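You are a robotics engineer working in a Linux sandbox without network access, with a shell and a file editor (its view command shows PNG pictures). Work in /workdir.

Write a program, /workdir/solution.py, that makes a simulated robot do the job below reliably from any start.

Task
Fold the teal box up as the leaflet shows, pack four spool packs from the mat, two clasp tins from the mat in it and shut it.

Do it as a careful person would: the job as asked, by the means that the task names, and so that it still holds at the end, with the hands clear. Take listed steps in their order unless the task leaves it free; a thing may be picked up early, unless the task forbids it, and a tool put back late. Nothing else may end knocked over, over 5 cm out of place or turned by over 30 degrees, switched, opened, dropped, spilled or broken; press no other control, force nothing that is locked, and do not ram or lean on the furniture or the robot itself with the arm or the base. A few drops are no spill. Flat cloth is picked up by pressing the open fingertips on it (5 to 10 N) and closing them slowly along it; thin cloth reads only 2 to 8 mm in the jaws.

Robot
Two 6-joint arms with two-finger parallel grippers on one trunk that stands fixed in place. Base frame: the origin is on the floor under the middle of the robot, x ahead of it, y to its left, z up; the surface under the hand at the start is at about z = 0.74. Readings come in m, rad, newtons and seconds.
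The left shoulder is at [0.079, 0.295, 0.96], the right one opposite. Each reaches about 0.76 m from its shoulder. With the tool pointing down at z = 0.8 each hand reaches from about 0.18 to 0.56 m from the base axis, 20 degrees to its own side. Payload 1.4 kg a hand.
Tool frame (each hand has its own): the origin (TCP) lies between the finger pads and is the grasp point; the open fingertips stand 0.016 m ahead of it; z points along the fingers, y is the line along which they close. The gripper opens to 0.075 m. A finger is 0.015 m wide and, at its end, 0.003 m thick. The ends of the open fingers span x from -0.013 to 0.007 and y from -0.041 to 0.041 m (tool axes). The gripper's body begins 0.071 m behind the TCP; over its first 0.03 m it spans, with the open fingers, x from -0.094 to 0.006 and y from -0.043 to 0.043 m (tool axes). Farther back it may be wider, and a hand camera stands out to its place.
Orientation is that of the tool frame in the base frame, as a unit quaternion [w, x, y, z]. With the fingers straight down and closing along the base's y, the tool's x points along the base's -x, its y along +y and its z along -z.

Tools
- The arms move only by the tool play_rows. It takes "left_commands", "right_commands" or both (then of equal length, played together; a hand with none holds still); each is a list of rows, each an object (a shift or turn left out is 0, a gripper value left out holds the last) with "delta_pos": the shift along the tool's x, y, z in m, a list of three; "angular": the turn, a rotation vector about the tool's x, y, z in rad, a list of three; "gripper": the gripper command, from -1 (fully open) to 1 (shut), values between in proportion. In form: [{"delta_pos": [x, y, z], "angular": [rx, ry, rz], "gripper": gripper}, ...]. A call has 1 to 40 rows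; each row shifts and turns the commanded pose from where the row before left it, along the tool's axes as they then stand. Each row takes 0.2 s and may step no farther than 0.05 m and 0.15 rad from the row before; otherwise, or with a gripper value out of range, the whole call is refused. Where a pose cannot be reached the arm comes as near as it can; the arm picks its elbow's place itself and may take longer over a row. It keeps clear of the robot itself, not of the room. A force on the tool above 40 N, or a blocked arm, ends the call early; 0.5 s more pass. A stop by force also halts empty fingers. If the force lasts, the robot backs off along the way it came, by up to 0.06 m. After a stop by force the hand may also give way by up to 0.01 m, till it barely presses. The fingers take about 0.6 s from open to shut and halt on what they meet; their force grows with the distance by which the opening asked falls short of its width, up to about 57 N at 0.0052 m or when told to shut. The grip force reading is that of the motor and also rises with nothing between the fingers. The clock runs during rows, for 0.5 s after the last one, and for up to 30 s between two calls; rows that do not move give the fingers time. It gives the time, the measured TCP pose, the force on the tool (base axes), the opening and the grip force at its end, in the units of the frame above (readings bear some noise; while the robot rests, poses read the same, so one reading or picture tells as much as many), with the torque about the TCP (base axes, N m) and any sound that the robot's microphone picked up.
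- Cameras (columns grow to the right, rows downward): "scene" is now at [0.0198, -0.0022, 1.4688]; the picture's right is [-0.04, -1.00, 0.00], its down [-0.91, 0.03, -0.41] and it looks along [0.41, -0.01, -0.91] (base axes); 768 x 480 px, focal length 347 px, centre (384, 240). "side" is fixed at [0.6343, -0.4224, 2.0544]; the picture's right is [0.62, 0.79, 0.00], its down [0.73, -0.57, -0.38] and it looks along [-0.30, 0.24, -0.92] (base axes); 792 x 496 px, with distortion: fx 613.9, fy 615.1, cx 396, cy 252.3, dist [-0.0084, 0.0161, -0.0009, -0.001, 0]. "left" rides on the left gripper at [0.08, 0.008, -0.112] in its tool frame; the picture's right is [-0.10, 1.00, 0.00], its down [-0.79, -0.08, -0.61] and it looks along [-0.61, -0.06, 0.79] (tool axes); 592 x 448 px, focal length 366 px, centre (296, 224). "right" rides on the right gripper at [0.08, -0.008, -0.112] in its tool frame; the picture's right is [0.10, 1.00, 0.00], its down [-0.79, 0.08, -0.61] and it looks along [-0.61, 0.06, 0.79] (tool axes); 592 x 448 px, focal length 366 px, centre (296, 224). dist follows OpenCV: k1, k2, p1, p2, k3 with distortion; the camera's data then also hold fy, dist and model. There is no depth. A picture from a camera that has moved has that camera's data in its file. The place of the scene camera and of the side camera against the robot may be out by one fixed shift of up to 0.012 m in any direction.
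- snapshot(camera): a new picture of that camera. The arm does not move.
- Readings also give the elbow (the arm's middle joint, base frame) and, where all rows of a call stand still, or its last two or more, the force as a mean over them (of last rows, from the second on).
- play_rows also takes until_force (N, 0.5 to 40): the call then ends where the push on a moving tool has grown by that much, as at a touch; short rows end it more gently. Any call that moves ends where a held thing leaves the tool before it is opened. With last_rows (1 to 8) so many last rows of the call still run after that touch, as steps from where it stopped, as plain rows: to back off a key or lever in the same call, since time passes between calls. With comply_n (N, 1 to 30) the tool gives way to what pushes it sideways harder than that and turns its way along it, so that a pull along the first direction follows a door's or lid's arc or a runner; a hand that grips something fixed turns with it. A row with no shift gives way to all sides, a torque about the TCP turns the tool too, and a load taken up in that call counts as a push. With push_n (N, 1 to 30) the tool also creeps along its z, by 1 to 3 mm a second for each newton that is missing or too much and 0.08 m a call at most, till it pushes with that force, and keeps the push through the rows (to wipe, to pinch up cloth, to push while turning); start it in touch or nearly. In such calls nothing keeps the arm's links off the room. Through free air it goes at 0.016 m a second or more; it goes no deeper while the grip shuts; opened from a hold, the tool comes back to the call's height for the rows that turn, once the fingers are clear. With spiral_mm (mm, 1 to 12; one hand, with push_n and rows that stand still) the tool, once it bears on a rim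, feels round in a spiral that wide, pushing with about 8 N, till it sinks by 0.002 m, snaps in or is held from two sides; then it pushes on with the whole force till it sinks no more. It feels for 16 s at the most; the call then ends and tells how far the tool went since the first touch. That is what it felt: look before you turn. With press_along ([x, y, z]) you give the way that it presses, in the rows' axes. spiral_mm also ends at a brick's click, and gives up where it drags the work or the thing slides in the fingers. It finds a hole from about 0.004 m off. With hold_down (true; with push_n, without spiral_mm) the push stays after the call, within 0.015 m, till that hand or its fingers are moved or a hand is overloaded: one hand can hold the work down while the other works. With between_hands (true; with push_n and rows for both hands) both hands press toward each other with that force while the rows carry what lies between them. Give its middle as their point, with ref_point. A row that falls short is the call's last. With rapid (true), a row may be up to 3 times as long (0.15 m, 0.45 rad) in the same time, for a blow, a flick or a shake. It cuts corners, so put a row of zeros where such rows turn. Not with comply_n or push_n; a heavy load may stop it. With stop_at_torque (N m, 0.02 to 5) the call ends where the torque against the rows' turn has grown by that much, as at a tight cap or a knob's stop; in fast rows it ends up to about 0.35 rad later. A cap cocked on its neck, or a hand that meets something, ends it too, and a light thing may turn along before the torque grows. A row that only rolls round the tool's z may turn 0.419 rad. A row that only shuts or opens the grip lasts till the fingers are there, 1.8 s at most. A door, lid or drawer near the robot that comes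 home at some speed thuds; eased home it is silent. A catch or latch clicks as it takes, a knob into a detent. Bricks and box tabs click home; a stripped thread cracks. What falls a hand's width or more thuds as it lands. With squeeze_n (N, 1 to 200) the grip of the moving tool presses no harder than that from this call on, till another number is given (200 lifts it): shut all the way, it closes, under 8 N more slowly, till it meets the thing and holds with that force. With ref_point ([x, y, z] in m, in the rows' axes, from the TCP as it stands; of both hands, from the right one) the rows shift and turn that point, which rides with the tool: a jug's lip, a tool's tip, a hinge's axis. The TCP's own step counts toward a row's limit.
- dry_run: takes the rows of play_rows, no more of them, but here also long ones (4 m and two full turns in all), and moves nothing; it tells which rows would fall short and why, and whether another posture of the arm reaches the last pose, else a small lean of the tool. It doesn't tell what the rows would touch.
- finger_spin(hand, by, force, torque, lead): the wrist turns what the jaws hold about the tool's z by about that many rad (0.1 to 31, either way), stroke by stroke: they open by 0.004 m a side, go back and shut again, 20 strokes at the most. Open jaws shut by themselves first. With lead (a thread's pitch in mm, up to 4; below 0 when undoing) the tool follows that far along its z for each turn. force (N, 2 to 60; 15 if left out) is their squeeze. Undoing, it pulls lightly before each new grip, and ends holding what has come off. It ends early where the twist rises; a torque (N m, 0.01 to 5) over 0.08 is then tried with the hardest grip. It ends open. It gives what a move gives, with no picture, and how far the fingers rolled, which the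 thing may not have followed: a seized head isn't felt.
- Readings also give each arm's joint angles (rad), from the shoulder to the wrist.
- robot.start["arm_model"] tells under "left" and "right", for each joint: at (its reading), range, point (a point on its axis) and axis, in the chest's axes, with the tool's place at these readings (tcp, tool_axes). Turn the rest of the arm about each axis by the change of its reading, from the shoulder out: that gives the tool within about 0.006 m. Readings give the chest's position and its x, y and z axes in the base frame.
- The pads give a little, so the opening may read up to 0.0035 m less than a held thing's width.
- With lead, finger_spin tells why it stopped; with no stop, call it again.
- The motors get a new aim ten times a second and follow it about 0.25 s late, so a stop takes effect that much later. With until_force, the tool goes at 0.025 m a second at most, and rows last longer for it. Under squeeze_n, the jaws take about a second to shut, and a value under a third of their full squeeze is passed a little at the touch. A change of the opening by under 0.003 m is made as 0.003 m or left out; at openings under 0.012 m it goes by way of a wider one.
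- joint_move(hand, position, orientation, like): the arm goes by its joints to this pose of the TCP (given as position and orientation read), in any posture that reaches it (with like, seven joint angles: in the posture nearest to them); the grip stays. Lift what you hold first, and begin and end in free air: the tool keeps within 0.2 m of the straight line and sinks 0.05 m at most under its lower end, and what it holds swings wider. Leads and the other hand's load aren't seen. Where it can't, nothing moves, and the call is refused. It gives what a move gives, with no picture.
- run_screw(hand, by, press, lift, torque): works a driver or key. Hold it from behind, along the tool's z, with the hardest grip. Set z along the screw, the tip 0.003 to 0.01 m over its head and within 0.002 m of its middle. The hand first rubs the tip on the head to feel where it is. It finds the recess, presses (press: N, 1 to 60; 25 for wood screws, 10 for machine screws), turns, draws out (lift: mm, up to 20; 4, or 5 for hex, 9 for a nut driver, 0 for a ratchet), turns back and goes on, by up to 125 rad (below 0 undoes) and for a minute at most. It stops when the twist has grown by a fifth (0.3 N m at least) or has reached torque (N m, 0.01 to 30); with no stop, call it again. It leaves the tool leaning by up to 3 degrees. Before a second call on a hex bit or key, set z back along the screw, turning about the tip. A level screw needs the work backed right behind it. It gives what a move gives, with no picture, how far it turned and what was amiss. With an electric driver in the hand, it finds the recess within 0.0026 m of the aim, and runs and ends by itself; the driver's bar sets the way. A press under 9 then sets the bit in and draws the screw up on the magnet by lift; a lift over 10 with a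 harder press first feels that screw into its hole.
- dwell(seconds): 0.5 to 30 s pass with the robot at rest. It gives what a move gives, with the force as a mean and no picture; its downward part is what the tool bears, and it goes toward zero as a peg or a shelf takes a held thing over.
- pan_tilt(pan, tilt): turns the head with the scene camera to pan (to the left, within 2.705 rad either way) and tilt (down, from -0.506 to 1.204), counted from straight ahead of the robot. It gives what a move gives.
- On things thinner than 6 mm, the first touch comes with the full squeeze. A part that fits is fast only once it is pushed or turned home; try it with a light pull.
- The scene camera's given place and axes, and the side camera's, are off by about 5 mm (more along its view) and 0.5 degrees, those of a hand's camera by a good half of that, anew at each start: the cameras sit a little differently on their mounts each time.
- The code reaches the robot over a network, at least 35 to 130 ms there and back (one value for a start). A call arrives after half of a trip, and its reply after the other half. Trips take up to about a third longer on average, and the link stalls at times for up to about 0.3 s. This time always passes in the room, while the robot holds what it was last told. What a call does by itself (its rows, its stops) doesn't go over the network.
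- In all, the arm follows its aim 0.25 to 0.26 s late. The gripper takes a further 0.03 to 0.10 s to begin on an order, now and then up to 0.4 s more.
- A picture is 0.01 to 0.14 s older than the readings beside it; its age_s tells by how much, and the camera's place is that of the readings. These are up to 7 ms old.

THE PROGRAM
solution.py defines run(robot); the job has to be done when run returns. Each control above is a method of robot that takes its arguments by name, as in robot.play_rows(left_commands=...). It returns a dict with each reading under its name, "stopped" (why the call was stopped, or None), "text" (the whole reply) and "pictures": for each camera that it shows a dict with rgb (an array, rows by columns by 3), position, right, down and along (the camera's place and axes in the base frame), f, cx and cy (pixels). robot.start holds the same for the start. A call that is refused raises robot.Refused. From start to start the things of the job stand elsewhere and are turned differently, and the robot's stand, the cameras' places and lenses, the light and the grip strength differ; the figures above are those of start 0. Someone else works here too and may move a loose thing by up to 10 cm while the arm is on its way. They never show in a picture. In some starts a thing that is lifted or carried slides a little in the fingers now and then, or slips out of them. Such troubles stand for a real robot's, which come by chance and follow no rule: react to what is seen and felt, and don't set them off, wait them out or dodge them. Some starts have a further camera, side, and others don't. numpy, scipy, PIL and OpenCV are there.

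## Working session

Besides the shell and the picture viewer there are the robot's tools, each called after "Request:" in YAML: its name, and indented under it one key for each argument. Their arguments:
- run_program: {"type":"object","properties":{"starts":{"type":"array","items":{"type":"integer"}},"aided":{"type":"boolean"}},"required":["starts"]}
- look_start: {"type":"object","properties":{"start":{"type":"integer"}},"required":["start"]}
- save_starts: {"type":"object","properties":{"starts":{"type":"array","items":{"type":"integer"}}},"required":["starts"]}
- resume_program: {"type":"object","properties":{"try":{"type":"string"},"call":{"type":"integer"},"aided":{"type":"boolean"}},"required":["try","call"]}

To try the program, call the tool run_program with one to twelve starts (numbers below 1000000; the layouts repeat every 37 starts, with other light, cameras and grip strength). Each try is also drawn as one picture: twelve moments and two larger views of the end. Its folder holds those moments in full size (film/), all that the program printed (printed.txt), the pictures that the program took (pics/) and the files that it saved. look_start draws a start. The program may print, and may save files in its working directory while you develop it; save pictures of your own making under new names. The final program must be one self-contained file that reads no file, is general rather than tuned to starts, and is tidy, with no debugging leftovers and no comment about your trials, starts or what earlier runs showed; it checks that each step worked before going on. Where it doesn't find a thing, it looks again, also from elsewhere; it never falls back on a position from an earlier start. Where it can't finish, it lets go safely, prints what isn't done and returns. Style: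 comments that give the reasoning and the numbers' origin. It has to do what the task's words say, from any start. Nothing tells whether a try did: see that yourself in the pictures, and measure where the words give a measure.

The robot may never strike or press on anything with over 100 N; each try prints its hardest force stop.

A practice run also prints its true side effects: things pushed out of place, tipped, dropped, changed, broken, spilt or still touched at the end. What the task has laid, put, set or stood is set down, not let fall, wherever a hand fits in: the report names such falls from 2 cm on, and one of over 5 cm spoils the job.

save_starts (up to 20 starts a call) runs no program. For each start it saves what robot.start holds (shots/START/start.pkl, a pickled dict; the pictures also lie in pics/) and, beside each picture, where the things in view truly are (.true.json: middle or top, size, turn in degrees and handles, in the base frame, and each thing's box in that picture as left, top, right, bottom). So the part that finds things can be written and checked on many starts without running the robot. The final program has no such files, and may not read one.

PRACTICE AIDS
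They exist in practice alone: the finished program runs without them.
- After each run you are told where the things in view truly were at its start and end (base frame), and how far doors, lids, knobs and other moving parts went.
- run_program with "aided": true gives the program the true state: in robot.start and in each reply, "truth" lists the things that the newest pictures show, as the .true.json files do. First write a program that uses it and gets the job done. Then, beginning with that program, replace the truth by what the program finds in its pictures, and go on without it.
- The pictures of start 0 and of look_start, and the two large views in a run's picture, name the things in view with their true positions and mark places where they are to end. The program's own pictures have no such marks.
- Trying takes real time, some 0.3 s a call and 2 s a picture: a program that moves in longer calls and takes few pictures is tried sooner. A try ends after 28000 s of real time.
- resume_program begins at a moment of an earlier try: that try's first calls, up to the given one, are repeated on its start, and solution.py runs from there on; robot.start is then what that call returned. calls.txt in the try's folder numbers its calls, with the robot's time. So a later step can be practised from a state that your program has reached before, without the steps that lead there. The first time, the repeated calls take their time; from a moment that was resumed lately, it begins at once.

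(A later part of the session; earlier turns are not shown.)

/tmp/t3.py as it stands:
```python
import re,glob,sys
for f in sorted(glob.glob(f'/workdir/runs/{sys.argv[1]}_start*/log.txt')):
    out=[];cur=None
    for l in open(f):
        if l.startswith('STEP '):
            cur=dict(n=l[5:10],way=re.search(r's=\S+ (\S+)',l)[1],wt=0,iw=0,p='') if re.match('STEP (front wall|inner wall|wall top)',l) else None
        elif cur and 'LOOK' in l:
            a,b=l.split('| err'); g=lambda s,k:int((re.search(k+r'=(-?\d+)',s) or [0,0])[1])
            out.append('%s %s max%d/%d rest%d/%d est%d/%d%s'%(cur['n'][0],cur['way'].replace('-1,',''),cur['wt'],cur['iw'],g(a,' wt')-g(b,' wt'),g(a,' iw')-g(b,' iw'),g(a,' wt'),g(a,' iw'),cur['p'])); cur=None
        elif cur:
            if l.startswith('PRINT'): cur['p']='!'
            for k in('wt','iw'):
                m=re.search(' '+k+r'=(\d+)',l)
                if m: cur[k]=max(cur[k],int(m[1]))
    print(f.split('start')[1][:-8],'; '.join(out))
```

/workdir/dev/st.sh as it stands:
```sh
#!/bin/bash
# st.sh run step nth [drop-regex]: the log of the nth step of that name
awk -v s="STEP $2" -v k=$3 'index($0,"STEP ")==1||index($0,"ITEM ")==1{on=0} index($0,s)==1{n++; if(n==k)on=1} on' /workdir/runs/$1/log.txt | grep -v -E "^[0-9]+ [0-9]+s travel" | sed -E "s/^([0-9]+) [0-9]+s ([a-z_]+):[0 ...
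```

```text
truly, at the start (base frame, m): teal box middle [0.385, -0.275, 0.741], turned 178.0 degrees; spool pack middle [0.352, 0.076, 0.759], turned -87.0 degrees; teal box inside top [0.385, -0.277, 0.743], turned 178.0 degrees; spool pack middle [0.273, -0.026, 0.759], turned -90.0 degrees; spool pack middle [0.36, -0.018, 0.759], turned -79.0 degrees; spool pack middle [0.264, 0.068, 0.759], turned -81.0 degrees; clasp tin middle [0.448, -0.009, 0.756], turned -85.0 degrees; clasp tin middle [0.439, 0.084, 0.756], turned -85.0 degrees; mat middle [0.356, 0.029, 0.742], turned -85.0 degrees; teal box right side middle [0.262, -0.271, 0.741], turned to 0.0 degrees (shut 90.0, open 0.0); teal box right front ear middle [0.266, -0.159, 0.741], turned to -0.0 degrees (shut 90.0, open 0.0); teal box front wall middle [0.389, -0.162, 0.741], turned to -0.0 degrees (shut 90.0, open 0.0); teal box wall top middle [0.39, -0.132, 0.741], turned to -0.0 degrees (shut 90.0, open 0.0); teal box inner wall middle [0.391, -0.103, 0.741], turned to -0.0 degrees (shut 90.0, open 0.0); teal box right back ear middle [0.259, -0.384, 0.741], turned to 0.0 degrees (shut 90.0, open 0.0); teal box back wall middle [0.382, -0.389, 0.741], turned to -0.0 degrees (shut 90.0, open 0.0)
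truly, at the end (base frame, m): teal box middle [0.389, -0.196, 0.741], turned 163.0 degrees; spool pack middle [0.41, -0.264, 0.757], turned -16.0 degrees; teal box inside top [0.388, -0.198, 0.743], turned 163.0 degrees; spool pack middle [0.333, -0.242, 0.757], turned -17.0 degrees; spool pack middle [0.348, -0.194, 0.757], turned -18.0 degrees; spool pack middle [0.423, -0.221, 0.757], turned -16.0 degrees; clasp tin middle [0.44, -0.167, 0.754], turned -47.0 degrees; clasp tin middle [0.362, -0.144, 0.754], turned -27.0 degrees; teal box right back ear middle [0.3, -0.257, 0.768], turned to 89.5 degrees (shut 90.0, open 0.0); teal box back wall middle [0.364, -0.28, 0.768], turned to 88.6 degrees (shut 90.0, open 0.0); teal box left back ear middle [0.429, -0.296, 0.768], turned to 89.5 degrees (shut 90.0, open 0.0); teal box lid middle [0.387, -0.202, 0.791], turned to 93.7 degrees (shut 90.0, open 0.0); teal box right lid wing middle [0.299, -0.173, 0.77], turned to 89.9 degrees (shut 90.0, open 0.0); teal box right side middle [0.296, -0.169, 0.768], turned to 89.6 degrees (shut 90.0, open 0.0)
truly, parts that move: teal box right side turns from 90 (shut) to 0 (open) degrees: 0 at the start, 0 to 149.5 on the way, 89.6 at the end; teal box right front ear turns from 90 (shut) to 0 (open) degrees: -0 at the start, -32.6 to 154.3 on the way, 89.6 at the end; teal box front wall turns from 90 (shut) to 0 (open) degrees: -0 at the start, -0.7 to 90.5 on the way, 89.5 at the end; teal box wall top turns from 90 (shut) to 0 (open) degrees: -0 at the start, -0.2 to 97.6 on the way, 82.1 at the end; teal box inner wall turns from 90 (shut) to 0 (open) degrees: -0 at the start, -1.2 to 100.3 on the way, 97.2 at the end; teal box right back ear turns from 90 (shut) to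 0 (open) degrees: 0 at the start, -33 to 154.6 on the way, 89.5 at the end; teal box back wall turns from 90 (shut) to 0 (open) degrees: -0 at the start, -1.3 to 90.5 on the way, 88.6 at the end; teal box right lid wing turns from 90 (shut) to 0 (open) degrees: 0 at the start, 0 to 152.5 on the way, 89.9 at the end
152 near wall: stopped in row 2 (right hand): the force on the tool passed its limit at 40 N (the readings are fro
166 near wall: stopped in row 2 (right hand): the force on the tool passed its limit at 40 N (the readings are fro
187 near wall: stopped in row 2 (right hand): the force on the tool passed its limit at 40 N (the readings are fro
199 near wall: stopped in row 2 (right hand): the force on the tool passed its limit at 40 N (the readings are fro
826 DONE
d fW6 d d fW20 fW87 c nW1 nW1 c nW1 nW1 c nW9 c nW25 c nW66 c nW85 c nbe91 nfe90 c ffe90 c fbe91 c wt3 c wt29 c FW8 FW51 c iw97 fg9 fg25 fg89 fg92 ng9 ng24 c ng83 ng87 c fl9 fl21 fl65 BW32 ir ir ir ir ir ir c lid92 | [377 -189 -17] fW=90 nW=90 ffe=90 nfe=90 fbe=90 nbe=90 FW=90 wt=83 iw=97 BW=91 lid=92 fl=88 fg=89 ng=89 2869s

start 49: the program ran to its end; ended at 2299 s after 832 calls; force stops 0; side effects: none; picture: runs/107_start49/film.png
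truly, at the start (base frame, m): teal box middle [0.421, -0.184, 0.741], turned 159.0 degrees; spool pack middle [0.546, 0.2, 0.759], turned 95.0 degrees; teal box inside top [0.421, -0.186, 0.743], turned 159.0 degrees; spool pack middle [0.563, 0.107, 0.759], turned 104.0 degrees; spool pack middle [0.459, 0.184, 0.759], turned 106.0 degrees; spool pack middle [0.476, 0.091, 0.759], turned 98.0 degrees; clasp tin middle [0.389, 0.075, 0.756], turned 100.0 degrees; clasp tin middle [0.372, 0.168, 0.756], turned 100.0 degrees; mat middle [0.468, 0.138, 0.742], turned 100.0 degrees; teal box right side middle [0.306, -0.141, 0.741], turned to -0.0 degrees (shut 90.0, open 0.0); teal box right front ear middle [0.346, -0.035, 0.741], turned to -0.0 degrees (shut 90.0, open 0.0); teal box right back ear middle [0.266, -0.246, 0.741], turned to 0.0 degrees (shut 90.0, open 0.0); teal box inner wall middle [0.483, -0.023, 0.741], turned to -0.0 degrees (shut 90.0, open 0.0); teal box front wall middle [0.462, -0.079, 0.741], turned to -0.0 degrees (shut 90.0, open 0.0); teal box wall top middle [0.472, -0.051, 0.741], turned to -0.0 degrees (shut 90.0, open 0.0); teal box back wall middle [0.381, -0.29, 0.741], turned to -0.0 degrees (shut 90.0, open 0.0)
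truly, at the end (base frame, m): teal box middle [0.455, -0.135, 0.741], turned 151.0 degrees; spool pack middle [0.546, 0.2, 0.759], turned 95.0 degrees; teal box inside top [0.455, -0.137, 0.743], turned 151.0 degrees; spool pack middle [0.563, 0.107, 0.759], turned 104.0 degrees; spool pack middle [0.459, 0.184, 0.759], turned 106.0 degrees; spool pack middle [0.476, 0.091, 0.759], turned 98.0 degrees; clasp tin middle [0.389, 0.075, 0.756], turned 100.0 degrees; clasp tin middle [0.372, 0.168, 0.756], turned 100.0 degrees; teal box lid flap middle [0.296, -0.418, 0.742], turned to 0.1 degrees (shut 90.0, open 0.0); teal box lid middle [0.347, -0.328, 0.741], turned to -0.0 degrees (shut 90.0, open 0.0); teal box right lid wing middle [0.247, -0.276, 0.742], turned to 0.2 degrees (shut 90.0, open 0.0); teal box left lid wing middle [0.443, -0.386, 0.742], turned to 1.0 degrees (shut 90.0, open 0.0); teal box back wall middle [0.4, -0.234, 0.741], turned to 0.0 degrees (shut 90.0, open 0.0); teal box right back ear middle [0.355, -0.176, 0.769], turned to 87.4 degrees (shut 90.0, open 0.0); teal box left back ear middle [0.474, -0.243, 0.77], turned to 87.5 degrees (shut 90.0, open 0.0)
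truly, parts that move: teal box right side turns from 90 (shut) to 0 (open) degrees: -0 at the start, -0 to 150.3 on the way, 87.9 at the end; teal box right front ear turns from 90 (shut) to 0 (open) degrees: -0 at the start, -35.7 to 154.1 on the way, 88.6 at the end; teal box right back ear turns from 90 (shut) to 0 (open) degrees: 0 at the start, -36 to 153.9 on the way, 87.4 at the end; teal box inner wall turns from 90 (shut) to 0 (open) degrees: -0 at the start, -0 to 114 on the way, 67.4 at the end; teal box front wall turns from 90 (shut) to 0 (open) degrees: -0 at the start, -1.2 to 90.5 on the way, 52.2 at the end; teal box wall top turns from 90 (shut) to 0 (open) degrees: -0 at the start, -0.3 to 75.3 on the way, 43 at the end; teal box back wall turns from 90 (shut) to 0 (open) degrees: -0 at the start, -0.8 to 0.8 on the way, 0 at the end; teal box lid flap turns from 90 (shut) to 0 (open) degrees: 0 at the start, 0 to 0.1 on the way, 0.1 at the end
832 Not done: the front wall is not locked.
d nW18 nW62 c nW64 c fW10 fW24 fW88 c nW91 c nbe94 nfe86 c ffe89 c fbe92 c wt36 c FW49 c iw29 iw31 iw25 c iw32 iw27 c iw34 iw28 c iw29 iw28 c iw17 iw20 | [453 -138 -30] fW=89 nW=85 ffe=93 nfe=85 fbe=88 nbe=86 FW=50 wt=90 iw=20 3478s

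start 53: the program ran to its end; ended at 1780 s after 612 calls; force stops 0; side effects: none; picture: runs/107_start53/film.png
truly, at the start (base frame, m): teal box middle [0.532, -0.23, 0.741], turned 155.0 degrees; spool pack middle [0.422, 0.094, 0.759], turned -97.0 degrees; teal box inside top [0.531, -0.231, 0.743], turned 155.0 degrees; spool pack middle [0.513, 0.185, 0.759], turned -94.0 degrees; spool pack middle [0.51, 0.091, 0.759], turned -86.0 degrees; spool pack middle [0.425, 0.187, 0.759], turned -88.0 degrees; clasp tin middle [0.601, 0.182, 0.756], turned -92.0 degrees; clasp tin middle [0.598, 0.088, 0.756], turned -92.0 degrees; teal box right side middle [0.42, -0.177, 0.741], turned to 0.0 degrees (shut 90.0, open 0.0); teal box right front ear middle [0.468, -0.076, 0.741], turned to -0.0 degrees (shut 90.0, open 0.0); teal box right back ear middle [0.372, -0.279, 0.741], turned to 0.0 degrees (shut 90.0, open 0.0); teal box front wall middle [0.58, -0.127, 0.741], turned to -0.0 degrees (shut 90.0, open 0.0); mat middle [0.512, 0.138, 0.742], turned -92.0 degrees; teal box right lid wing middle [0.334, -0.385, 0.741], turned to 0.0 degrees (shut 90.0, open 0.0); teal box wall top middle [0.593, -0.1, 0.741], turned to -0.0 degrees (shut 90.0, open 0.0); teal box inner wall middle [0.605, -0.074, 0.741], turned to -0.0 degrees (shut 90.0, open 0.0)
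truly, at the end (base frame, m): teal box middle [0.561, -0.096, 0.742], turned 156.0 degrees; spool pack middle [0.422, 0.094, 0.759], turned -97.0 degrees; teal box inside top [0.56, -0.097, 0.743], turned 156.0 degrees; spool pack middle [0.513, 0.185, 0.759], turned -94.0 degrees; spool pack middle [0.51, 0.091, 0.759], turned -86.0 degrees; spool pack middle [0.425, 0.187, 0.759], turned -88.0 degrees; clasp tin middle [0.601, 0.182, 0.756], turned -92.0 degrees; clasp tin middle [0.598, 0.088, 0.756], turned -92.0 degrees; teal box lid flap middle [0.432, -0.392, 0.749], turned to 18.6 degrees (shut 90.0, open 0.0); teal box right lid wing middle [0.386, -0.264, 0.762], turned to 87.7 degrees (shut 90.0, open 0.0); teal box lid middle [0.473, -0.298, 0.741], turned to 0.1 degrees (shut 90.0, open 0.0); teal box left lid wing middle [0.556, -0.339, 0.762], turned to 87.7 degrees (shut 90.0, open 0.0)
truly, parts that move: teal box right side turns from 90 (shut) to 0 (open) degrees: 0 at the start, 0 to 146.6 on the way, 89 at the end; teal box right front ear turns from 90 (shut) to 0 (open) degrees: -0 at the start, -24.3 to 154.3 on the way, 89.6 at the end; teal box right back ear turns from 90 (shut) to 0 (open) degrees: 0 at the start, -24.6 to 154.5 on the way, 89.3 at the end; teal box front wall turns from 90 (shut) to 0 (open) degrees: -0 at the start, -1.7 to 90.7 on the way, 89.5 at the end; teal box right lid wing turns from 90 (shut) to 0 (open) degrees: 0 at the start, 0 to 150.9 on the way, 87.7 at the end; teal box wall top turns from 90 (shut) to 0 (open) degrees: -0 at the start, -0.3 to 98.8 on the way, 80.3 at the end; teal box inner wall turns from 90 (shut) to 0 (open) degrees: -0 at the start, -0.4 to 108.9 on the way, 98.8 at the end; teal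 box lid flap turns from 90 (shut) to 0 (open) degrees: 0 at the start, 0 to 43.3 on the way, 18.6 at the end
612 Not done: the wings and the flap are not folded.
nW17 nW60 c nW84 c fW3 fW4 fW22 fW88 nbe93 c nfe88 c ffe87 c fbe92 c wt31 c FW57 FW54 c FW52 c iw97 c ng10 ng22 c fg8 fg21 fg90 c ng85 c fl10 c c c c c c c c | [549 -90 -24] fW=90 nW=90 ffe=90 nfe=90 fbe=90 nbe=90 FW=90 wt=83 iw=97 fl=10 fg=91 ng=83 2444s

start 54: the program ran to its end; ended at 2318 s after 833 calls; force stops 0; side effects: none; picture: runs/107_start54/film.png
truly, at the start (base frame, m): teal box middle [0.483, -0.115, 0.741], turned 167.0 degrees; spool pack middle [0.526, 0.253, 0.759], turned -92.0 degrees; teal box inside top [0.483, -0.116, 0.743], turned 167.0 degrees; spool pack middle [0.526, 0.159, 0.759], turned -84.0 degrees; spool pack middle [0.438, 0.253, 0.759], turned -86.0 degrees; spool pack middle [0.438, 0.159, 0.759], turned -95.0 degrees; clasp tin middle [0.614, 0.159, 0.756], turned -90.0 degrees; clasp tin middle [0.614, 0.253, 0.756], turned -90.0 degrees; teal box right side middle [0.363, -0.086, 0.741], turned to -0.0 degrees (shut 90.0, open 0.0); teal box right front ear middle [0.39, 0.023, 0.741], turned to -0.0 degrees (shut 90.0, open 0.0); mat middle [0.526, 0.206, 0.742], turned -90.0 degrees; teal box right back ear middle [0.337, -0.196, 0.741], turned to 0.0 degrees (shut 90.0, open 0.0); teal box inner wall middle [0.523, 0.053, 0.741], turned to -0.0 degrees (shut 90.0, open 0.0); teal box wall top middle [0.516, 0.025, 0.741], turned to -0.0 degrees (shut 90.0, open 0.0); teal box front wall middle [0.509, -0.004, 0.741], turned to -0.0 degrees (shut 90.0, open 0.0); teal box back wall middle [0.457, -0.225, 0.741], turned to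 -0.0 degrees (shut 90.0, open 0.0)
truly, at the end (base frame, m): teal box middle [0.489, -0.014, 0.741], turned 178.0 degrees; spool pack middle [0.526, 0.253, 0.759], turned -92.0 degrees; teal box inside top [0.489, -0.015, 0.743], turned 178.0 degrees; spool pack middle [0.526, 0.159, 0.759], turned -84.0 degrees; spool pack middle [0.438, 0.253, 0.759], turned -86.0 degrees; spool pack middle [0.438, 0.159, 0.759], turned -95.0 degrees; clasp tin middle [0.614, 0.159, 0.756], turned -90.0 degrees; clasp tin middle [0.614, 0.253, 0.756], turned -90.0 degrees; teal box lid flap middle [0.477, -0.338, 0.742], turned to 0.1 degrees (shut 90.0, open 0.0); teal box right lid wing middle [0.368, -0.234, 0.742], turned to 0.2 degrees (shut 90.0, open 0.0)
truly, parts that move: teal box right side turns from 90 (shut) to 0 (open) degrees: -0 at the start, -0 to 145.6 on the way, 85.7 at the end; teal box right front ear turns from 90 (shut) to 0 (open) degrees: -0 at the start, -21.5 to 154.6 on the way, 88.7 at the end; teal box right back ear turns from 90 (shut) to 0 (open) degrees: 0 at the start, -21.8 to 154.7 on the way, 87.8 at the end; teal box inner wall turns from 90 (shut) to 0 (open) degrees: -0 at the start, -0 to 111.9 on the way, 66.1 at the end; teal box wall top turns from 90 (shut) to 0 (open) degrees: -0 at the start, -0.3 to 77.8 on the way, 44.5 at the end; teal box front wall turns from 90 (shut) to 0 (open) degrees: -0 at the start, -1.1 to 90.5 on the way, 52.1 at the end; teal box back wall turns from 90 (shut) to 0 (open) degrees: -0 at the start, -0.6 to 1 on the way, -0 at the end; teal box lid flap turns from 90 (shut) to 0 (open) degrees: 0 at the start, 0 to 0.1 on the way, 0.1 at the end
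683 tabs: the box seems to have been moved
833 Not done: the front wall is not locked.
d nW15 nW28 nW63 c fW8 fW22 fW83 nW88 c nbe95 nfe83 fbe96 c ffe87 wt31 c FW49 c iw67 iw73 iw76 iw97 c c iw97 c c iw85 iw88 iw97 c t c iw75 c iw79 c iw77 | [487 -24 -3] fW=90 nW=82 ffe=36 nfe=50 fbe=91 nbe=90 FW=49 wt=78 iw=77 3437s

start 56: the program ran to its end; ended at 2174 s after 767 calls; force stops 1, the hardest at 40 N; side effects: none; picture: runs/107_start56/film.png
truly, at the start (base frame, m): teal box middle [0.486, -0.226, 0.741], turned 177.0 degrees; spool pack middle [0.514, 0.056, 0.759], turned -85.0 degrees; teal box inside top [0.486, -0.227, 0.743], turned 177.0 degrees; spool pack middle [0.428, 0.151, 0.759], turned -87.0 degrees; spool pack middle [0.426, 0.057, 0.759], turned -96.0 degrees; spool pack middle [0.516, 0.15, 0.759], turned -93.0 degrees; clasp tin middle [0.602, 0.054, 0.756], turned -91.0 degrees; clasp tin middle [0.604, 0.148, 0.756], turned -91.0 degrees; teal box right side middle [0.364, -0.218, 0.741], turned to 0.0 degrees (shut 90.0, open 0.0); teal box right front ear middle [0.371, -0.106, 0.741], turned to -0.0 degrees (shut 90.0, open 0.0); teal box right back ear middle [0.357, -0.331, 0.741], turned to 0.0 degrees (shut 90.0, open 0.0); teal box front wall middle [0.493, -0.113, 0.741], turned to -0.0 degrees (shut 90.0, open 0.0); teal box wall top middle [0.495, -0.083, 0.741], turned to -0.0 degrees (shut 90.0, open 0.0); teal box inner wall middle [0.497, -0.053, 0.741], turned to -0.0 degrees (shut 90.0, open 0.0); teal box back wall middle [0.48, -0.339, 0.741], turned to -0.0 degrees (shut 90.0, open 0.0); teal box right lid wing middle [0.36, -0.443, 0.741], turned to 0.0 degrees (shut 90.0, open 0.0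)
truly, at the end (base frame, m): teal box middle [0.384, -0.13, 0.741], turned -180.0 degrees; spool pack middle [0.424, -0.186, 0.757], turned -1.0 degrees; spool pack middle [0.344, -0.19, 0.757], turned 0.0 degrees; spool pack middle [0.349, -0.137, 0.757], turned 179.0 degrees; spool pack middle [0.423, -0.141, 0.757], turned 179.0 degrees; clasp tin middle [0.422, -0.09, 0.754], turned -148.0 degrees; clasp tin middle [0.341, -0.091, 0.754], turned -153.0 degrees; teal box right back ear middle [0.317, -0.214, 0.768], turned to 89.5 degrees (shut 90.0, open 0.0); teal box back wall middle [0.385, -0.218, 0.768], turned to 87.7 degrees (shut 90.0, open 0.0)
truly, parts that move: teal box right side turns from 90 (shut) to 0 (open) degrees: 0 at the start, 0 to 149.3 on the way, 89.6 at the end; teal box right front ear turns from 90 (shut) to 0 (open) degrees: -0 at the start, -31.9 to 154.9 on the way, 89.6 at the end; teal box right back ear turns from 90 (shut) to 0 (open) degrees: 0 at the start, -32.3 to 154.7 on the way, 89.5 at the end; teal box front wall turns from 90 (shut) to 0 (open) degrees: -0 at the start, -1.8 to 90.5 on the way, 89.5 at the end; teal box wall top turns from 90 (shut) to 0 (open) degrees: -0 at the start, -0.3 to 98.8 on the way, 81.8 at the end; teal box inner wall turns from 90 (shut) to 0 (open) degrees: -0 at the start, -0.2 to 102.9 on the way, 97.3 at the end; teal box back wall turns from 90 (shut) to 0 (open) degrees: -0 at the start, -1.1 to 90.5 on the way, 87.7 at the end; teal box right lid wing turns from 90 (shut) to 0 (open) degrees: 0 at the start, 0 to 150.9 on the way, 87.9 at the end
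433 near wing: stopped in row 1 (right hand): the force on the tool passed its limit at 40 N (the readings are fro
646 spool pack: the spool pack is not squarely in the jaws
767 DONE
d fW9 fW22 fW87 c nW10 nW26 nW63 c nW88 c nbe92 nfe89 c ffe89 c fbe91 c wt31 c FW42 FW52 c iw97 ng10 c ng10 ng24 c fg10 fg24 fg89 fg92 c ng89 c fl9 fl22 fl66 BW32 ir il ir il il ir il ir il ir c lid90 | [382 -130 0] fW=90 nW=90 ffe=90 nfe=90 fbe=90 nbe=90 FW=90 wt=83 iw=97 BW=90 lid=90 fl=85 fg=89 ng=89 2882s

start 61: the program ran to its end; ended at 2122 s after 778 calls; force stops 4, the hardest at 40 N; side effects: none; picture: runs/107_start61/film.png
truly, at the start (base frame, m): teal box middle [0.329, -0.153, 0.741], turned -165.0 degrees; spool pack middle [0.375, 0.2, 0.759], turned 94.0 degrees; teal box inside top [0.329, -0.155, 0.743], turned -165.0 degrees; spool pack middle [0.371, 0.106, 0.759], turned 86.0 degrees; spool pack middle [0.459, 0.103, 0.759], turned 92.0 degrees; spool pack middle [0.463, 0.197, 0.759], turned 83.0 degrees; clasp tin middle [0.284, 0.109, 0.756], turned 88.0 degrees; clasp tin middle [0.287, 0.203, 0.756], turned 88.0 degrees; teal box front wall middle [0.299, -0.044, 0.741], turned to -0.0 degrees (shut 90.0, open 0.0); mat middle [0.373, 0.153, 0.742], turned 88.0 degrees; teal box wall top middle [0.291, -0.015, 0.741], turned to -0.0 degrees (shut 90.0, open 0.0); teal box left side middle [0.448, -0.121, 0.741], turned to 0.0 degrees (shut 90.0, open 0.0); teal box inner wall middle [0.283, 0.013, 0.741], turned to -0.0 degrees (shut 90.0, open 0.0); teal box left front ear middle [0.418, -0.012, 0.741], turned to -0.0 degrees (shut 90.0, open 0.0); teal box right side middle [0.21, -0.186, 0.741], turned to 0.0 degrees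 (shut 90.0, open 0.0); teal box right front ear middle [0.18, -0.077, 0.741], turned to -0.0 degrees (shut 90.0, open 0.0)
truly, at the end (base frame, m): teal box middle [0.351, -0.136, 0.741], turned -179.0 degrees; spool pack middle [0.39, -0.192, 0.757], turned 0.0 degrees; spool pack middle [0.314, -0.193, 0.757], turned 1.0 degrees; spool pack middle [0.394, -0.145, 0.757], turned 1.0 degrees; spool pack middle [0.31, -0.138, 0.757], turned 0.0 degrees; clasp tin middle [0.39, -0.095, 0.754], turned 92.0 degrees; clasp tin middle [0.31, -0.091, 0.754], turned 91.0 degrees; teal box right back ear middle [0.284, -0.22, 0.768], turned to 89.5 degrees (shut 90.0, open 0.0); teal box back wall middle [0.352, -0.223, 0.768], turned to 87.8 degrees (shut 90.0, open 0.0); teal box left back ear middle [0.419, -0.218, 0.768], turned to 89.5 degrees (shut 90.0, open 0.0); teal box right lid wing middle [0.258, -0.141, 0.77], turned to 88.1 degrees (shut 90.0, open 0.0); mat middle [0.373, 0.153, 0.742], turned 88.0 degrees; teal box lid middle [0.351, -0.143, 0.791], turned to 94.5 degrees (shut 90.0, open 0.0); teal box right side middle [0.254, -0.137, 0.768], turned to 89.6 degrees (shut 90.0, open 0.0)
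truly, parts that move: teal box front wall turns from 90 (shut) to 0 (open) degrees: -0 at the start, -1.3 to 90.5 on the way, 89.5 at the end; teal box wall top turns from 90 (shut) to 0 (open) degrees: -0 at the start, -0.2 to 97.6 on the way, 88.2 at the end; teal box left side turns from 90 (shut) to 0 (open) degrees: 0 at the start, 0 to 149.4 on the way, 89.7 at the end; teal box inner wall turns from 90 (shut) to 0 (open) degrees: -0 at the start, -0 to 109.9 on the way, 91 at the end; teal box left front ear turns from 90 (shut) to 0 (open) degrees: -0 at the start, -31.8 to 154.4 on the way, 89.6 at the end; teal box right side turns from 90 (shut) to 0 (open) degrees: 0 at the start, 0 to 144.7 on the way, 89.6 at the end; teal box right front ear turns from 90 (shut) to 0 (open) degrees: -0 at the start, -15.4 to 154.7 on the way, 89.6 at the end; teal box right lid wing turns from 90 (shut) to 0 (open) degrees: 0 at the start, 0 to 150.1 on the way, 88.1 at the end
154 near wall: stopped in row 19 (right hand): the force on the tool passed its limit at 40 N (the readings are fr
504 near wing: stopped in row 2 (right hand): the force on the tool passed its limit at 40 N (the readings are fro
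529 near wing: stopped in row 2 (right hand): the force on the tool passed its limit at 40 N (the readings are fro
550 near wing: stopped in row 2 (right hand): the force on the tool passed its limit at 40 N (the readings are fro
778 DONE
fW12 fW19 fW87 c nW7 nW21 nW66 nW75 c nW77 nW77 c nbe91 nfe90 c fbe91 c ffe90 c wt37 c FW48 c iw33 iw97 t c fg16 fg30 fg90 c ng-3 ng2 ng2 c ng3 fg92 ng19 c ng83 c fl7 fl18 fl66 BW33 ir il il il ir ir lid92 | [360 -135 1] fW=90 nW=90 ffe=90 nfe=90 fbe=90 nbe=90 FW=90 wt=83 iw=97 BW=90 lid=92 fl=87 fg=89 ng=89 2907s
```

```bash
cd /workdir; python3 /tmp/t3.py 107 | cut -c1-200
```

```text
0 w r20/l0 max59/12 rest31/1 est31/4; f l20/r24 max87/31 rest49/15 est65/-5; i l20/r24 max98/109 rest80/99 est83/97
38 w r20/l0 max62/12 rest32/1 est32/5; f l20/r12 max97/23 rest54/8 est60/0; i l30/r24 max98/109 rest70/109 est83/97!
39 w r20/l0 max58/12 rest29/0 est33/0; f l20/r12 max51/6 rest30/2 est32/-10; f l20/r12 max46/4 rest30/1 est30/-7; f l20/r12 max46/4 rest30/2 est15/6; f l20/r24 max98/12 rest56/3 est54/3; i l20/r24 max
41 w r20/l0 max28/11 rest21/-2 est21/0; f l30/r12 max43/4 rest28/1 est30/3!; f l20/r24 max98/14 rest57/1 est66/-14; i l20/r24 max99/109 rest69/109 est83/97!
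42 w r20/l0 max58/12 rest30/1 est27/6; f l8/r12 max49/6 rest30/1 est23/4; f l8/r12 max45/4 rest30/3 est26/3; f l20/r33 max98/12 rest56/1 est63/-8; i l20/r24 max98/105 rest83/97 est83/97
45 w r20/l0 max53/13 rest26/2 est32/0; f l20/r24 max74/45 rest41/23 est55/6; i l20/r24 max97/99 rest81/97 est83/97
48 w r20/l0 max0/0 rest1/0 est3/0; w r20/l15 max69/11 rest26/0 est29/0; f l20/r24 max56/5 rest35/0 est37/0; f l20/r24 max97/15 rest56/2 est65/-12; i l30/r24 max98/100 rest80/99 est83/97
49 w r30/l0 max62/12 rest31/2 est36/2; f l20/r33 max74/45 rest41/22 est64/-4; i l30/r24 max75/111 rest43/65 est81/29; i l30/r24 max68/113 rest43/66 est82/31; i l30/r24 max70/112 rest43/67 est88/25; i 
53 w r20/l0 max51/13 rest25/2 est31/0; f l20/r12 max43/5 rest26/2 est17/0; f l20/r12 max45/5 rest24/1 est26/-7; f l20/r24 max98/12 rest56/1 est73/-20; i l20/r24 max99/109 rest80/99 est83/97
54 w r20/l15 max59/12 rest31/2 est31/4; f l20/r24 max72/47 rest40/23 est58/0; i l20/r24 max78/110 rest45/64 est67/67; i l20/r24 max72/110 rest44/65 est58/73; i l20/r24 max71/111 rest45/65 est60/76; i 
56 w r20/l0 max66/12 rest31/1 est31/5; f l20/r24 max95/14 rest54/1 est54/-5; f l20/r24 max98/12 rest57/2 est67/-13; i l20/r24 max99/103 rest81/97 est83/97
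61 w r20/l15 max64/12 rest33/0 est37/0; f l20/r24 max87/26 rest48/11 est58/-4; i l20/r24 max98/110 rest53/61 est80/33; i l20/r24 max77/109 rest77/102 est83/97
```

View /workdir/runs/107_start42/film.png

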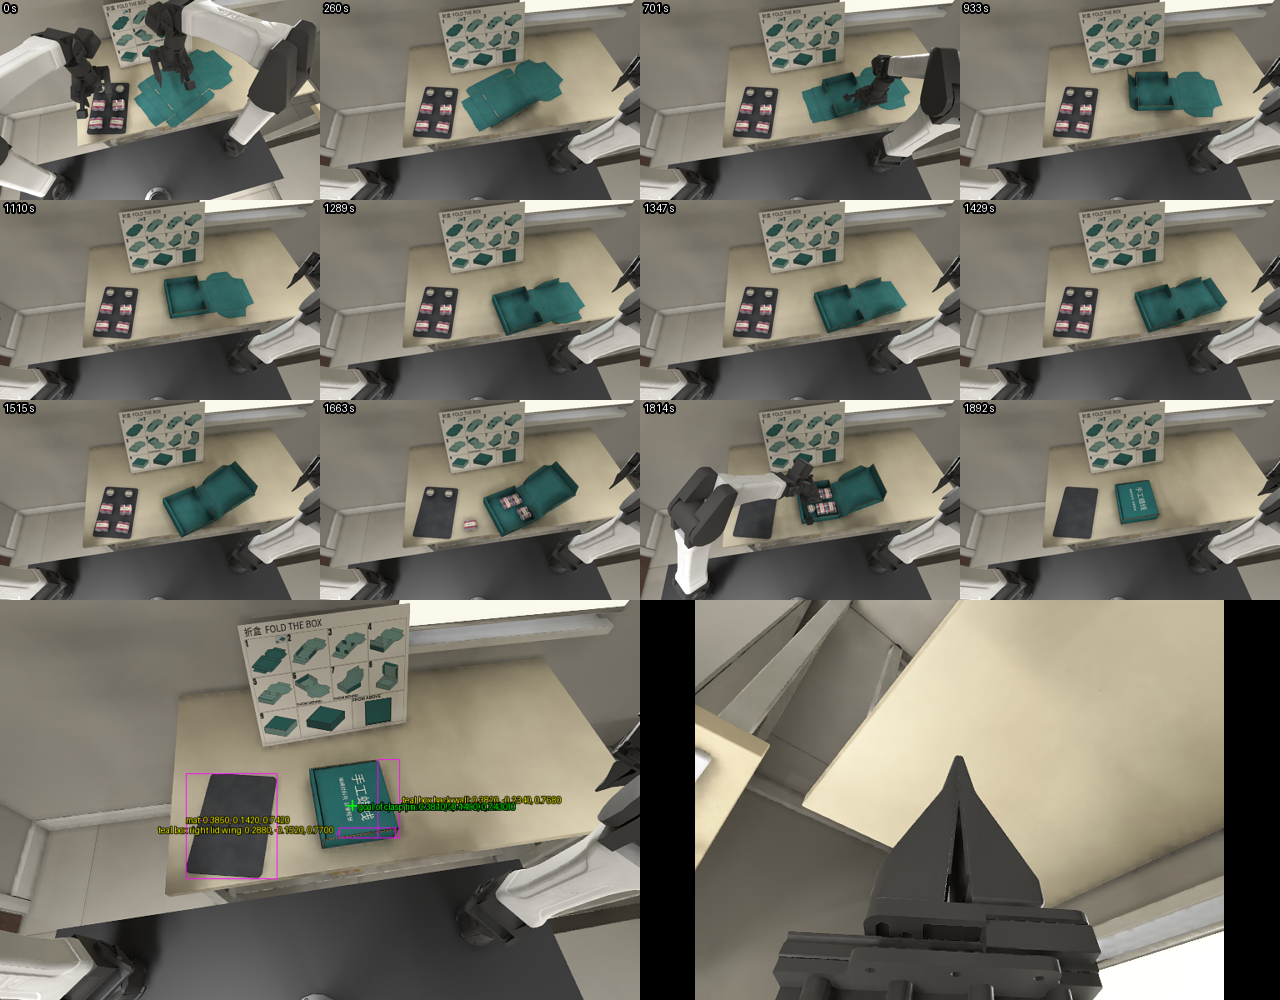

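```bash
cd /workdir && for a in "107_start49 1" "107_start54 1" "107_start45 1" "107_start42 3" "107_start42 1"; do set -- $a; echo "== $a"; W=175 dev/st.sh $1 "front wall" $2 | cut -c1-175; done
```

```text
== 107_start49 1
STEP front wall m=1.35 s=1.00 l-1,20/r-1,33 FW=52 wt=56 iw=5
329 brace R(-87 -34 10) e(-2 1 -1) g74.5/0 F(1 0 4) [464 -259 -7] wt=32
330 brace R(-87 -32 9) e(-2 3 8) g74.3/0 F(-2 -1 21) [466 -259 -8] wt=32
331 brace R(-76 -33 8) e(-3 2 7) g50.4/10 F(-9 -0 21) [464 -258 -7] wt=32
334 L(12 156 34) e(-2 -0 2) g52.1/0 F(-10 6 4) [464 -258 -7] wt=32
335 L(15 142 60) e(1 -3 1) g52.3/1 F(-1 2 -6) [464 -258 -7] FW=13 wt=42 iw=3
336 L(14 130 73) e(0 0 -5) g52.3/1 F(1 4 -5) [464 -258 -7] FW=24 wt=49 iw=4
337 L(16 104 100) e(2 -3 5) g52.1/0 F(-7 7 2) [464 -258 -7] FW=43 wt=54 iw=6
338 L(16 74 105) e(2 -1 1) g52.1/0 F(-12 10 3) [464 -258 -7] FW=62 wt=56 iw=7
339 L(16 49 101) e(2 4 -1) g51.9/0 F(-12 11 2) [464 -258 -7] FW=80 wt=56 iw=7
340 L(15 38 97) e(1 1 -1) g51.9/0 F(-11 10 4) [464 -258 -7] FW=88 wt=56 iw=7
341 L(15 32 85) e(1 2 -2) g51.7/0 F(-13 11 7) [464 -258 -7] FW=90 wt=67 iw=12
342 lag68/15 L(16 31 76) e(2 4 0) g51.7/0 F(1 1 8) [464 -258 -7] FW=90 wt=71 iw=26
343 lag83/18 L(16 32 68) e(2 4 1) g51.7/0 F(0 0 9) [464 -258 -7] FW=90 wt=72 iw=39
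344 lag79/17 L(16 33 64) e(2 5 -3) g51.4/0 F(-2 2 10) [464 -258 -7] FW=89 wt=74 iw=45
345 L(15 139 140) e(1 -1 1) g52.1/0 F(10 -5 -2) [465 -258 -7] FW=50 wt=42 iw=22
346 unbrace R(-87 -100 97) e(1 0 -0) g75.0/0 F(-8 4 -0) [467 -258 -8] FW=50 wt=42 iw=22
351 LOOK [465 -262 -8] FW=49 wt=64 iw=-4 | err [2 -2 0] wt=23 iw=-26 
== 107_start54 1
STEP front wall m=1.79 s=1.12 l-1,20/r-1,24 FW=52 wt=56 iw=5
290 brace R(-87 -33 12) e(-2 2 1) g74.7/0 F(0 -1 3) [503 -202 0] wt=30
291 brace lag61/19 R(-85 -32 7) e(-0 3 5) g74.5/0 F(-4 1 18) [504 -201 0] wt=30
292 brace R(-77 -32 5) e(-4 3 5) g52.6/9 F(-9 0 20) [502 -201 0] wt=30
295 L(12 157 32) e(-2 -0 -0) g52.1/0 F(-9 5 3) [502 -201 0] wt=30
296 L(16 144 60) e(2 -2 2) g52.2/2 F(-1 3 -7) [502 -201 0] FW=12 wt=41 iw=3
297 L(16 130 78) e(2 -2 1) g52.2/1 F(-1 4 -6) [502 -201 0] FW=26 wt=46 iw=5
298 L(15 109 92) e(1 0 -3) g52.1/0 F(-9 8 -0) [502 -201 0] FW=44 wt=47 iw=5
299 L(13 74 106) e(-1 -4 1) g52.1/0 F(-11 9 2) [502 -201 0] FW=69 wt=47 iw=5
300 L(13 47 102) e(-1 -0 -1) g51.9/0 F(-12 10 4) [502 -201 0] FW=88 wt=48 iw=5
301 L(14 39 94) e(-0 2 -4) g51.9/0 F(-12 10 5) [502 -201 0] FW=90 wt=57 iw=8
302 L(14 36 86) e(0 6 -2) g51.7/0 F(-11 9 7) [502 -201 0] FW=90 wt=68 iw=14
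303 lag61/13 L(14 35 74) e(0 8 -1) g51.7/0 F(-11 10 10) [502 -201 0] FW=90 wt=70 iw=33
304 lag75/17 L(15 34 66) e(1 6 -1) g51.5/0 F(-3 3 9) [502 -201 0] FW=90 wt=71 iw=47
305 lag72/16 L(16 34 66) e(2 6 -1) g51.7/0 F(2 0 10) [502 -201 0] FW=90 wt=72 iw=46
306 L(16 140 142) e(2 0 2) g52.1/0 F(10 -5 -2) [502 -201 0] FW=51 wt=41 iw=24
307 unbrace R(-86 -83 97) e(1 1 0) g74.7/0 F(1 1 -4) [504 -201 0] FW=50 wt=41 iw=24
312 LOOK [501 -215 -0] FW=49 wt=58 | err [2 -3 1] wt=18 iw=-23 
== 107_start45 1
STEP front wall m=2.43 s=1.15 l-1,20/r-1,24 FW=52 wt=56 iw=5
311 brace R(-84 -34 14) e(1 1 3) g74.6/0 F(1 -1 3) [498 -215 0] wt=26
312 brace lag61/19 R(-83 -34 5) e(1 1 3) g74.6/0 F(-2 0 18) [498 -215 0] wt=26
313 brace R(-77 -35 4) e(-5 -0 3) g52.3/3 F(-7 0 19) [496 -215 0] wt=26
316 L(15 160 33) e(1 1 0) g52.1/0 F(-11 6 3) [496 -215 0] wt=26
317 L(17 147 57) e(3 -1 0) g52.3/1 F(-1 5 -6) [496 -215 0] FW=10 wt=38 iw=4
318 L(16 131 77) e(2 -2 1) g52.3/1 F(0 4 -7) [496 -215 0] FW=26 wt=42 iw=5
319 L(16 111 92) e(2 0 -3) g52.1/0 F(-7 8 0) [496 -215 0] FW=44 wt=43 iw=6
320 L(12 75 109) e(-2 -5 4) g52.1/0 F(-10 10 2) [496 -215 0] FW=68 wt=43 iw=6
321 L(13 48 106) e(-1 -0 2) g51.8/0 F(-11 11 3) [496 -215 0] FW=86 wt=43 iw=6
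322 L(11 37 95) e(-3 -0 -3) g51.8/0 F(-11 11 4) [496 -215 0] FW=90 wt=52 iw=9
323 L(12 34 82) e(-2 4 -5) g51.8/0 F(-11 11 8) [496 -215 0] FW=90 wt=67 iw=15
324 lag61/13 L(13 33 73) e(-1 6 -2) g51.6/0 F(-8 8 10) [496 -215 0] FW=90 wt=70 iw=29
325 lag76/17 L(13 33 66) e(-1 5 -1) g51.6/0 F(1 -0 8) [496 -215 0] FW=90 wt=72 iw=42
326 lag71/15 L(13 34 63) e(-1 6 -4) g51.6/0 F(-2 1 9) [496 -215 0] FW=89 wt=74 iw=45
327 L(17 137 140) e(3 -2 0) g52.1/0 F(10 -7 -2) [496 -215 0] FW=51 wt=41 iw=23
328 unbrace R(-87 -82 95) e(-0 2 -2) g74.9/0 F(1 1 -5) [498 -215 0] FW=50 wt=41 iw=23
333 LOOK [507 -214 -0] FW=50 wt=55 iw=6 | err [2 -1 -1] wt=14 iw=-17 
== 107_start42 3
STEP front wall m=1.92 s=1.09 l-1,20/r-1,33 FW=52 wt=56 iw=5
338 brace R(-86 -33 11) e(-2 2 0) g74.9/0 F(-0 1 3) [427 -247 -7] FW=51 wt=30
339 brace R(-87 -32 9) e(-2 3 8) g74.9/0 F(-4 0 21) [428 -246 -7] FW=51 wt=30
340 brace R(-76 -32 8) e(-2 3 7) g49.0/0 F(-5 0 23) [426 -246 -7] FW=50 wt=30
343 L(13 109 95) e(-1 -2 4) g51.8/0 F(-11 7 2) [426 -246 -7] FW=53 wt=30
344 L(5 70 102) e(-9 -6 -2) g51.8/0 F(-10 7 2) [426 -246 -7] FW=81 wt=34 iw=2
345 L(5 50 93) e(-9 6 -9) g51.8/0 F(-12 11 4) [426 -246 -7] FW=90 wt=48 iw=5
346 L(5 46 87) e(-9 8 -11) g51.8/0 F(-13 13 4) [426 -246 -7] FW=91 wt=60 iw=8
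347 L(8 31 83) e(-6 1 -5) g51.8/0 F(-12 11 6) [426 -246 -7] FW=91 wt=74 iw=10
348 L(10 30 72) e(-4 3 -3) g51.8/0 F(-8 8 6) [426 -246 -7] FW=91 wt=88 iw=12
349 L(10 30 65) e(-4 2 -2) g51.8/0 F(-0 1 7) [426 -246 -7] FW=91 wt=98 iw=12
350 L(10 30 64) e(-4 3 -3) g51.8/0 F(-1 2 8) [426 -246 -7] FW=91 wt=98 iw=12
351 L(18 143 141) e(4 3 1) g51.8/0 F(9 -5 -2) [426 -246 -7] FW=52 wt=56
352 unbrace R(-88 -102 97) e(0 -2 0) g74.5/0 F(-5 3 0) [429 -246 -7] FW=51 wt=56
357 LOOK [427 -239 -8] FW=52 wt=63 iw=-8 | err [0 -1 -1] wt=7 iw=-9 
== 107_start42 1
STEP front wall m=0.93 s=0.73 l-1,8/r-1,12 FW=52 wt=56 iw=5
280 brace R(-85 -34 11) e(-1 1 -0) g74.9/0 F(1 -0 3) [412 -299 8] wt=30
281 brace R(-84 -34 6) e(0 1 5) g74.9/0 F(-4 0 20) [413 -299 8] wt=30
282 brace R(-76 -33 5) e(-3 2 5) g51.5/3 F(-6 -0 21) [410 -300 8] wt=30
285 L(13 154 33) e(-1 -2 1) g51.8/0 F(-6 7 3) [410 -300 8] wt=29
286 L(16 142 60) e(2 -3 2) g52.2/1 F(1 1 -8) [410 -300 8] FW=13 wt=38 iw=3
287 L(15 129 74) e(1 -1 -4) g52.2/1 F(-0 3 -6) [410 -300 8] FW=24 wt=46 iw=5
288 L(14 106 97) e(0 -2 2) g52.2/0 F(-6 12 2) [410 -300 8] FW=45 wt=46 iw=5
289 L(13 76 105) e(-1 -0 1) g51.8/0 F(-6 13 2) [410 -300 8] FW=65 wt=48 iw=6
290 L(14 45 101) e(0 -0 -1) g51.8/0 F(-7 13 2) [410 -300 8] FW=86 wt=48 iw=6
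291 L(15 43 100) e(1 6 2) g51.8/0 F(-9 17 8) [410 -300 8] FW=88 wt=48 iw=6
292 lag72/12 L(14 43 99) e(0 13 11) g51.8/0 F(-5 16 12) [410 -300 8] FW=88 wt=48 iw=6
293 lag95/15 L(14 41 98) e(-0 14 23) g51.8/0 F(-9 22 18) [411 -301 8] FW=88 wt=48 iw=5
294 lag122/22 L(13 40 98) e(-1 13 31) g51.5/0 F(-3 14 22) [411 -302 8] FW=88 wt=49 iw=4
295 lag122/22 L(14 40 98) e(0 13 31) g51.5/0 F(-2 15 21) [411 -302 8] FW=88 wt=49 iw=4
296 L(16 138 141) e(2 -1 1) g51.8/0 F(6 -8 -2) [411 -302 8] FW=50 wt=30
297 unbrace R(-86 -59 97) e(1 1 -0) g74.5/0 F(-0 1 -5) [413 -302 8] FW=49 wt=30
302 LOOK [410 -295 7] FW=52 wt=23 iw=4 | err [-0 -1 -0] FW=3 wt=-7 iw=3 
```

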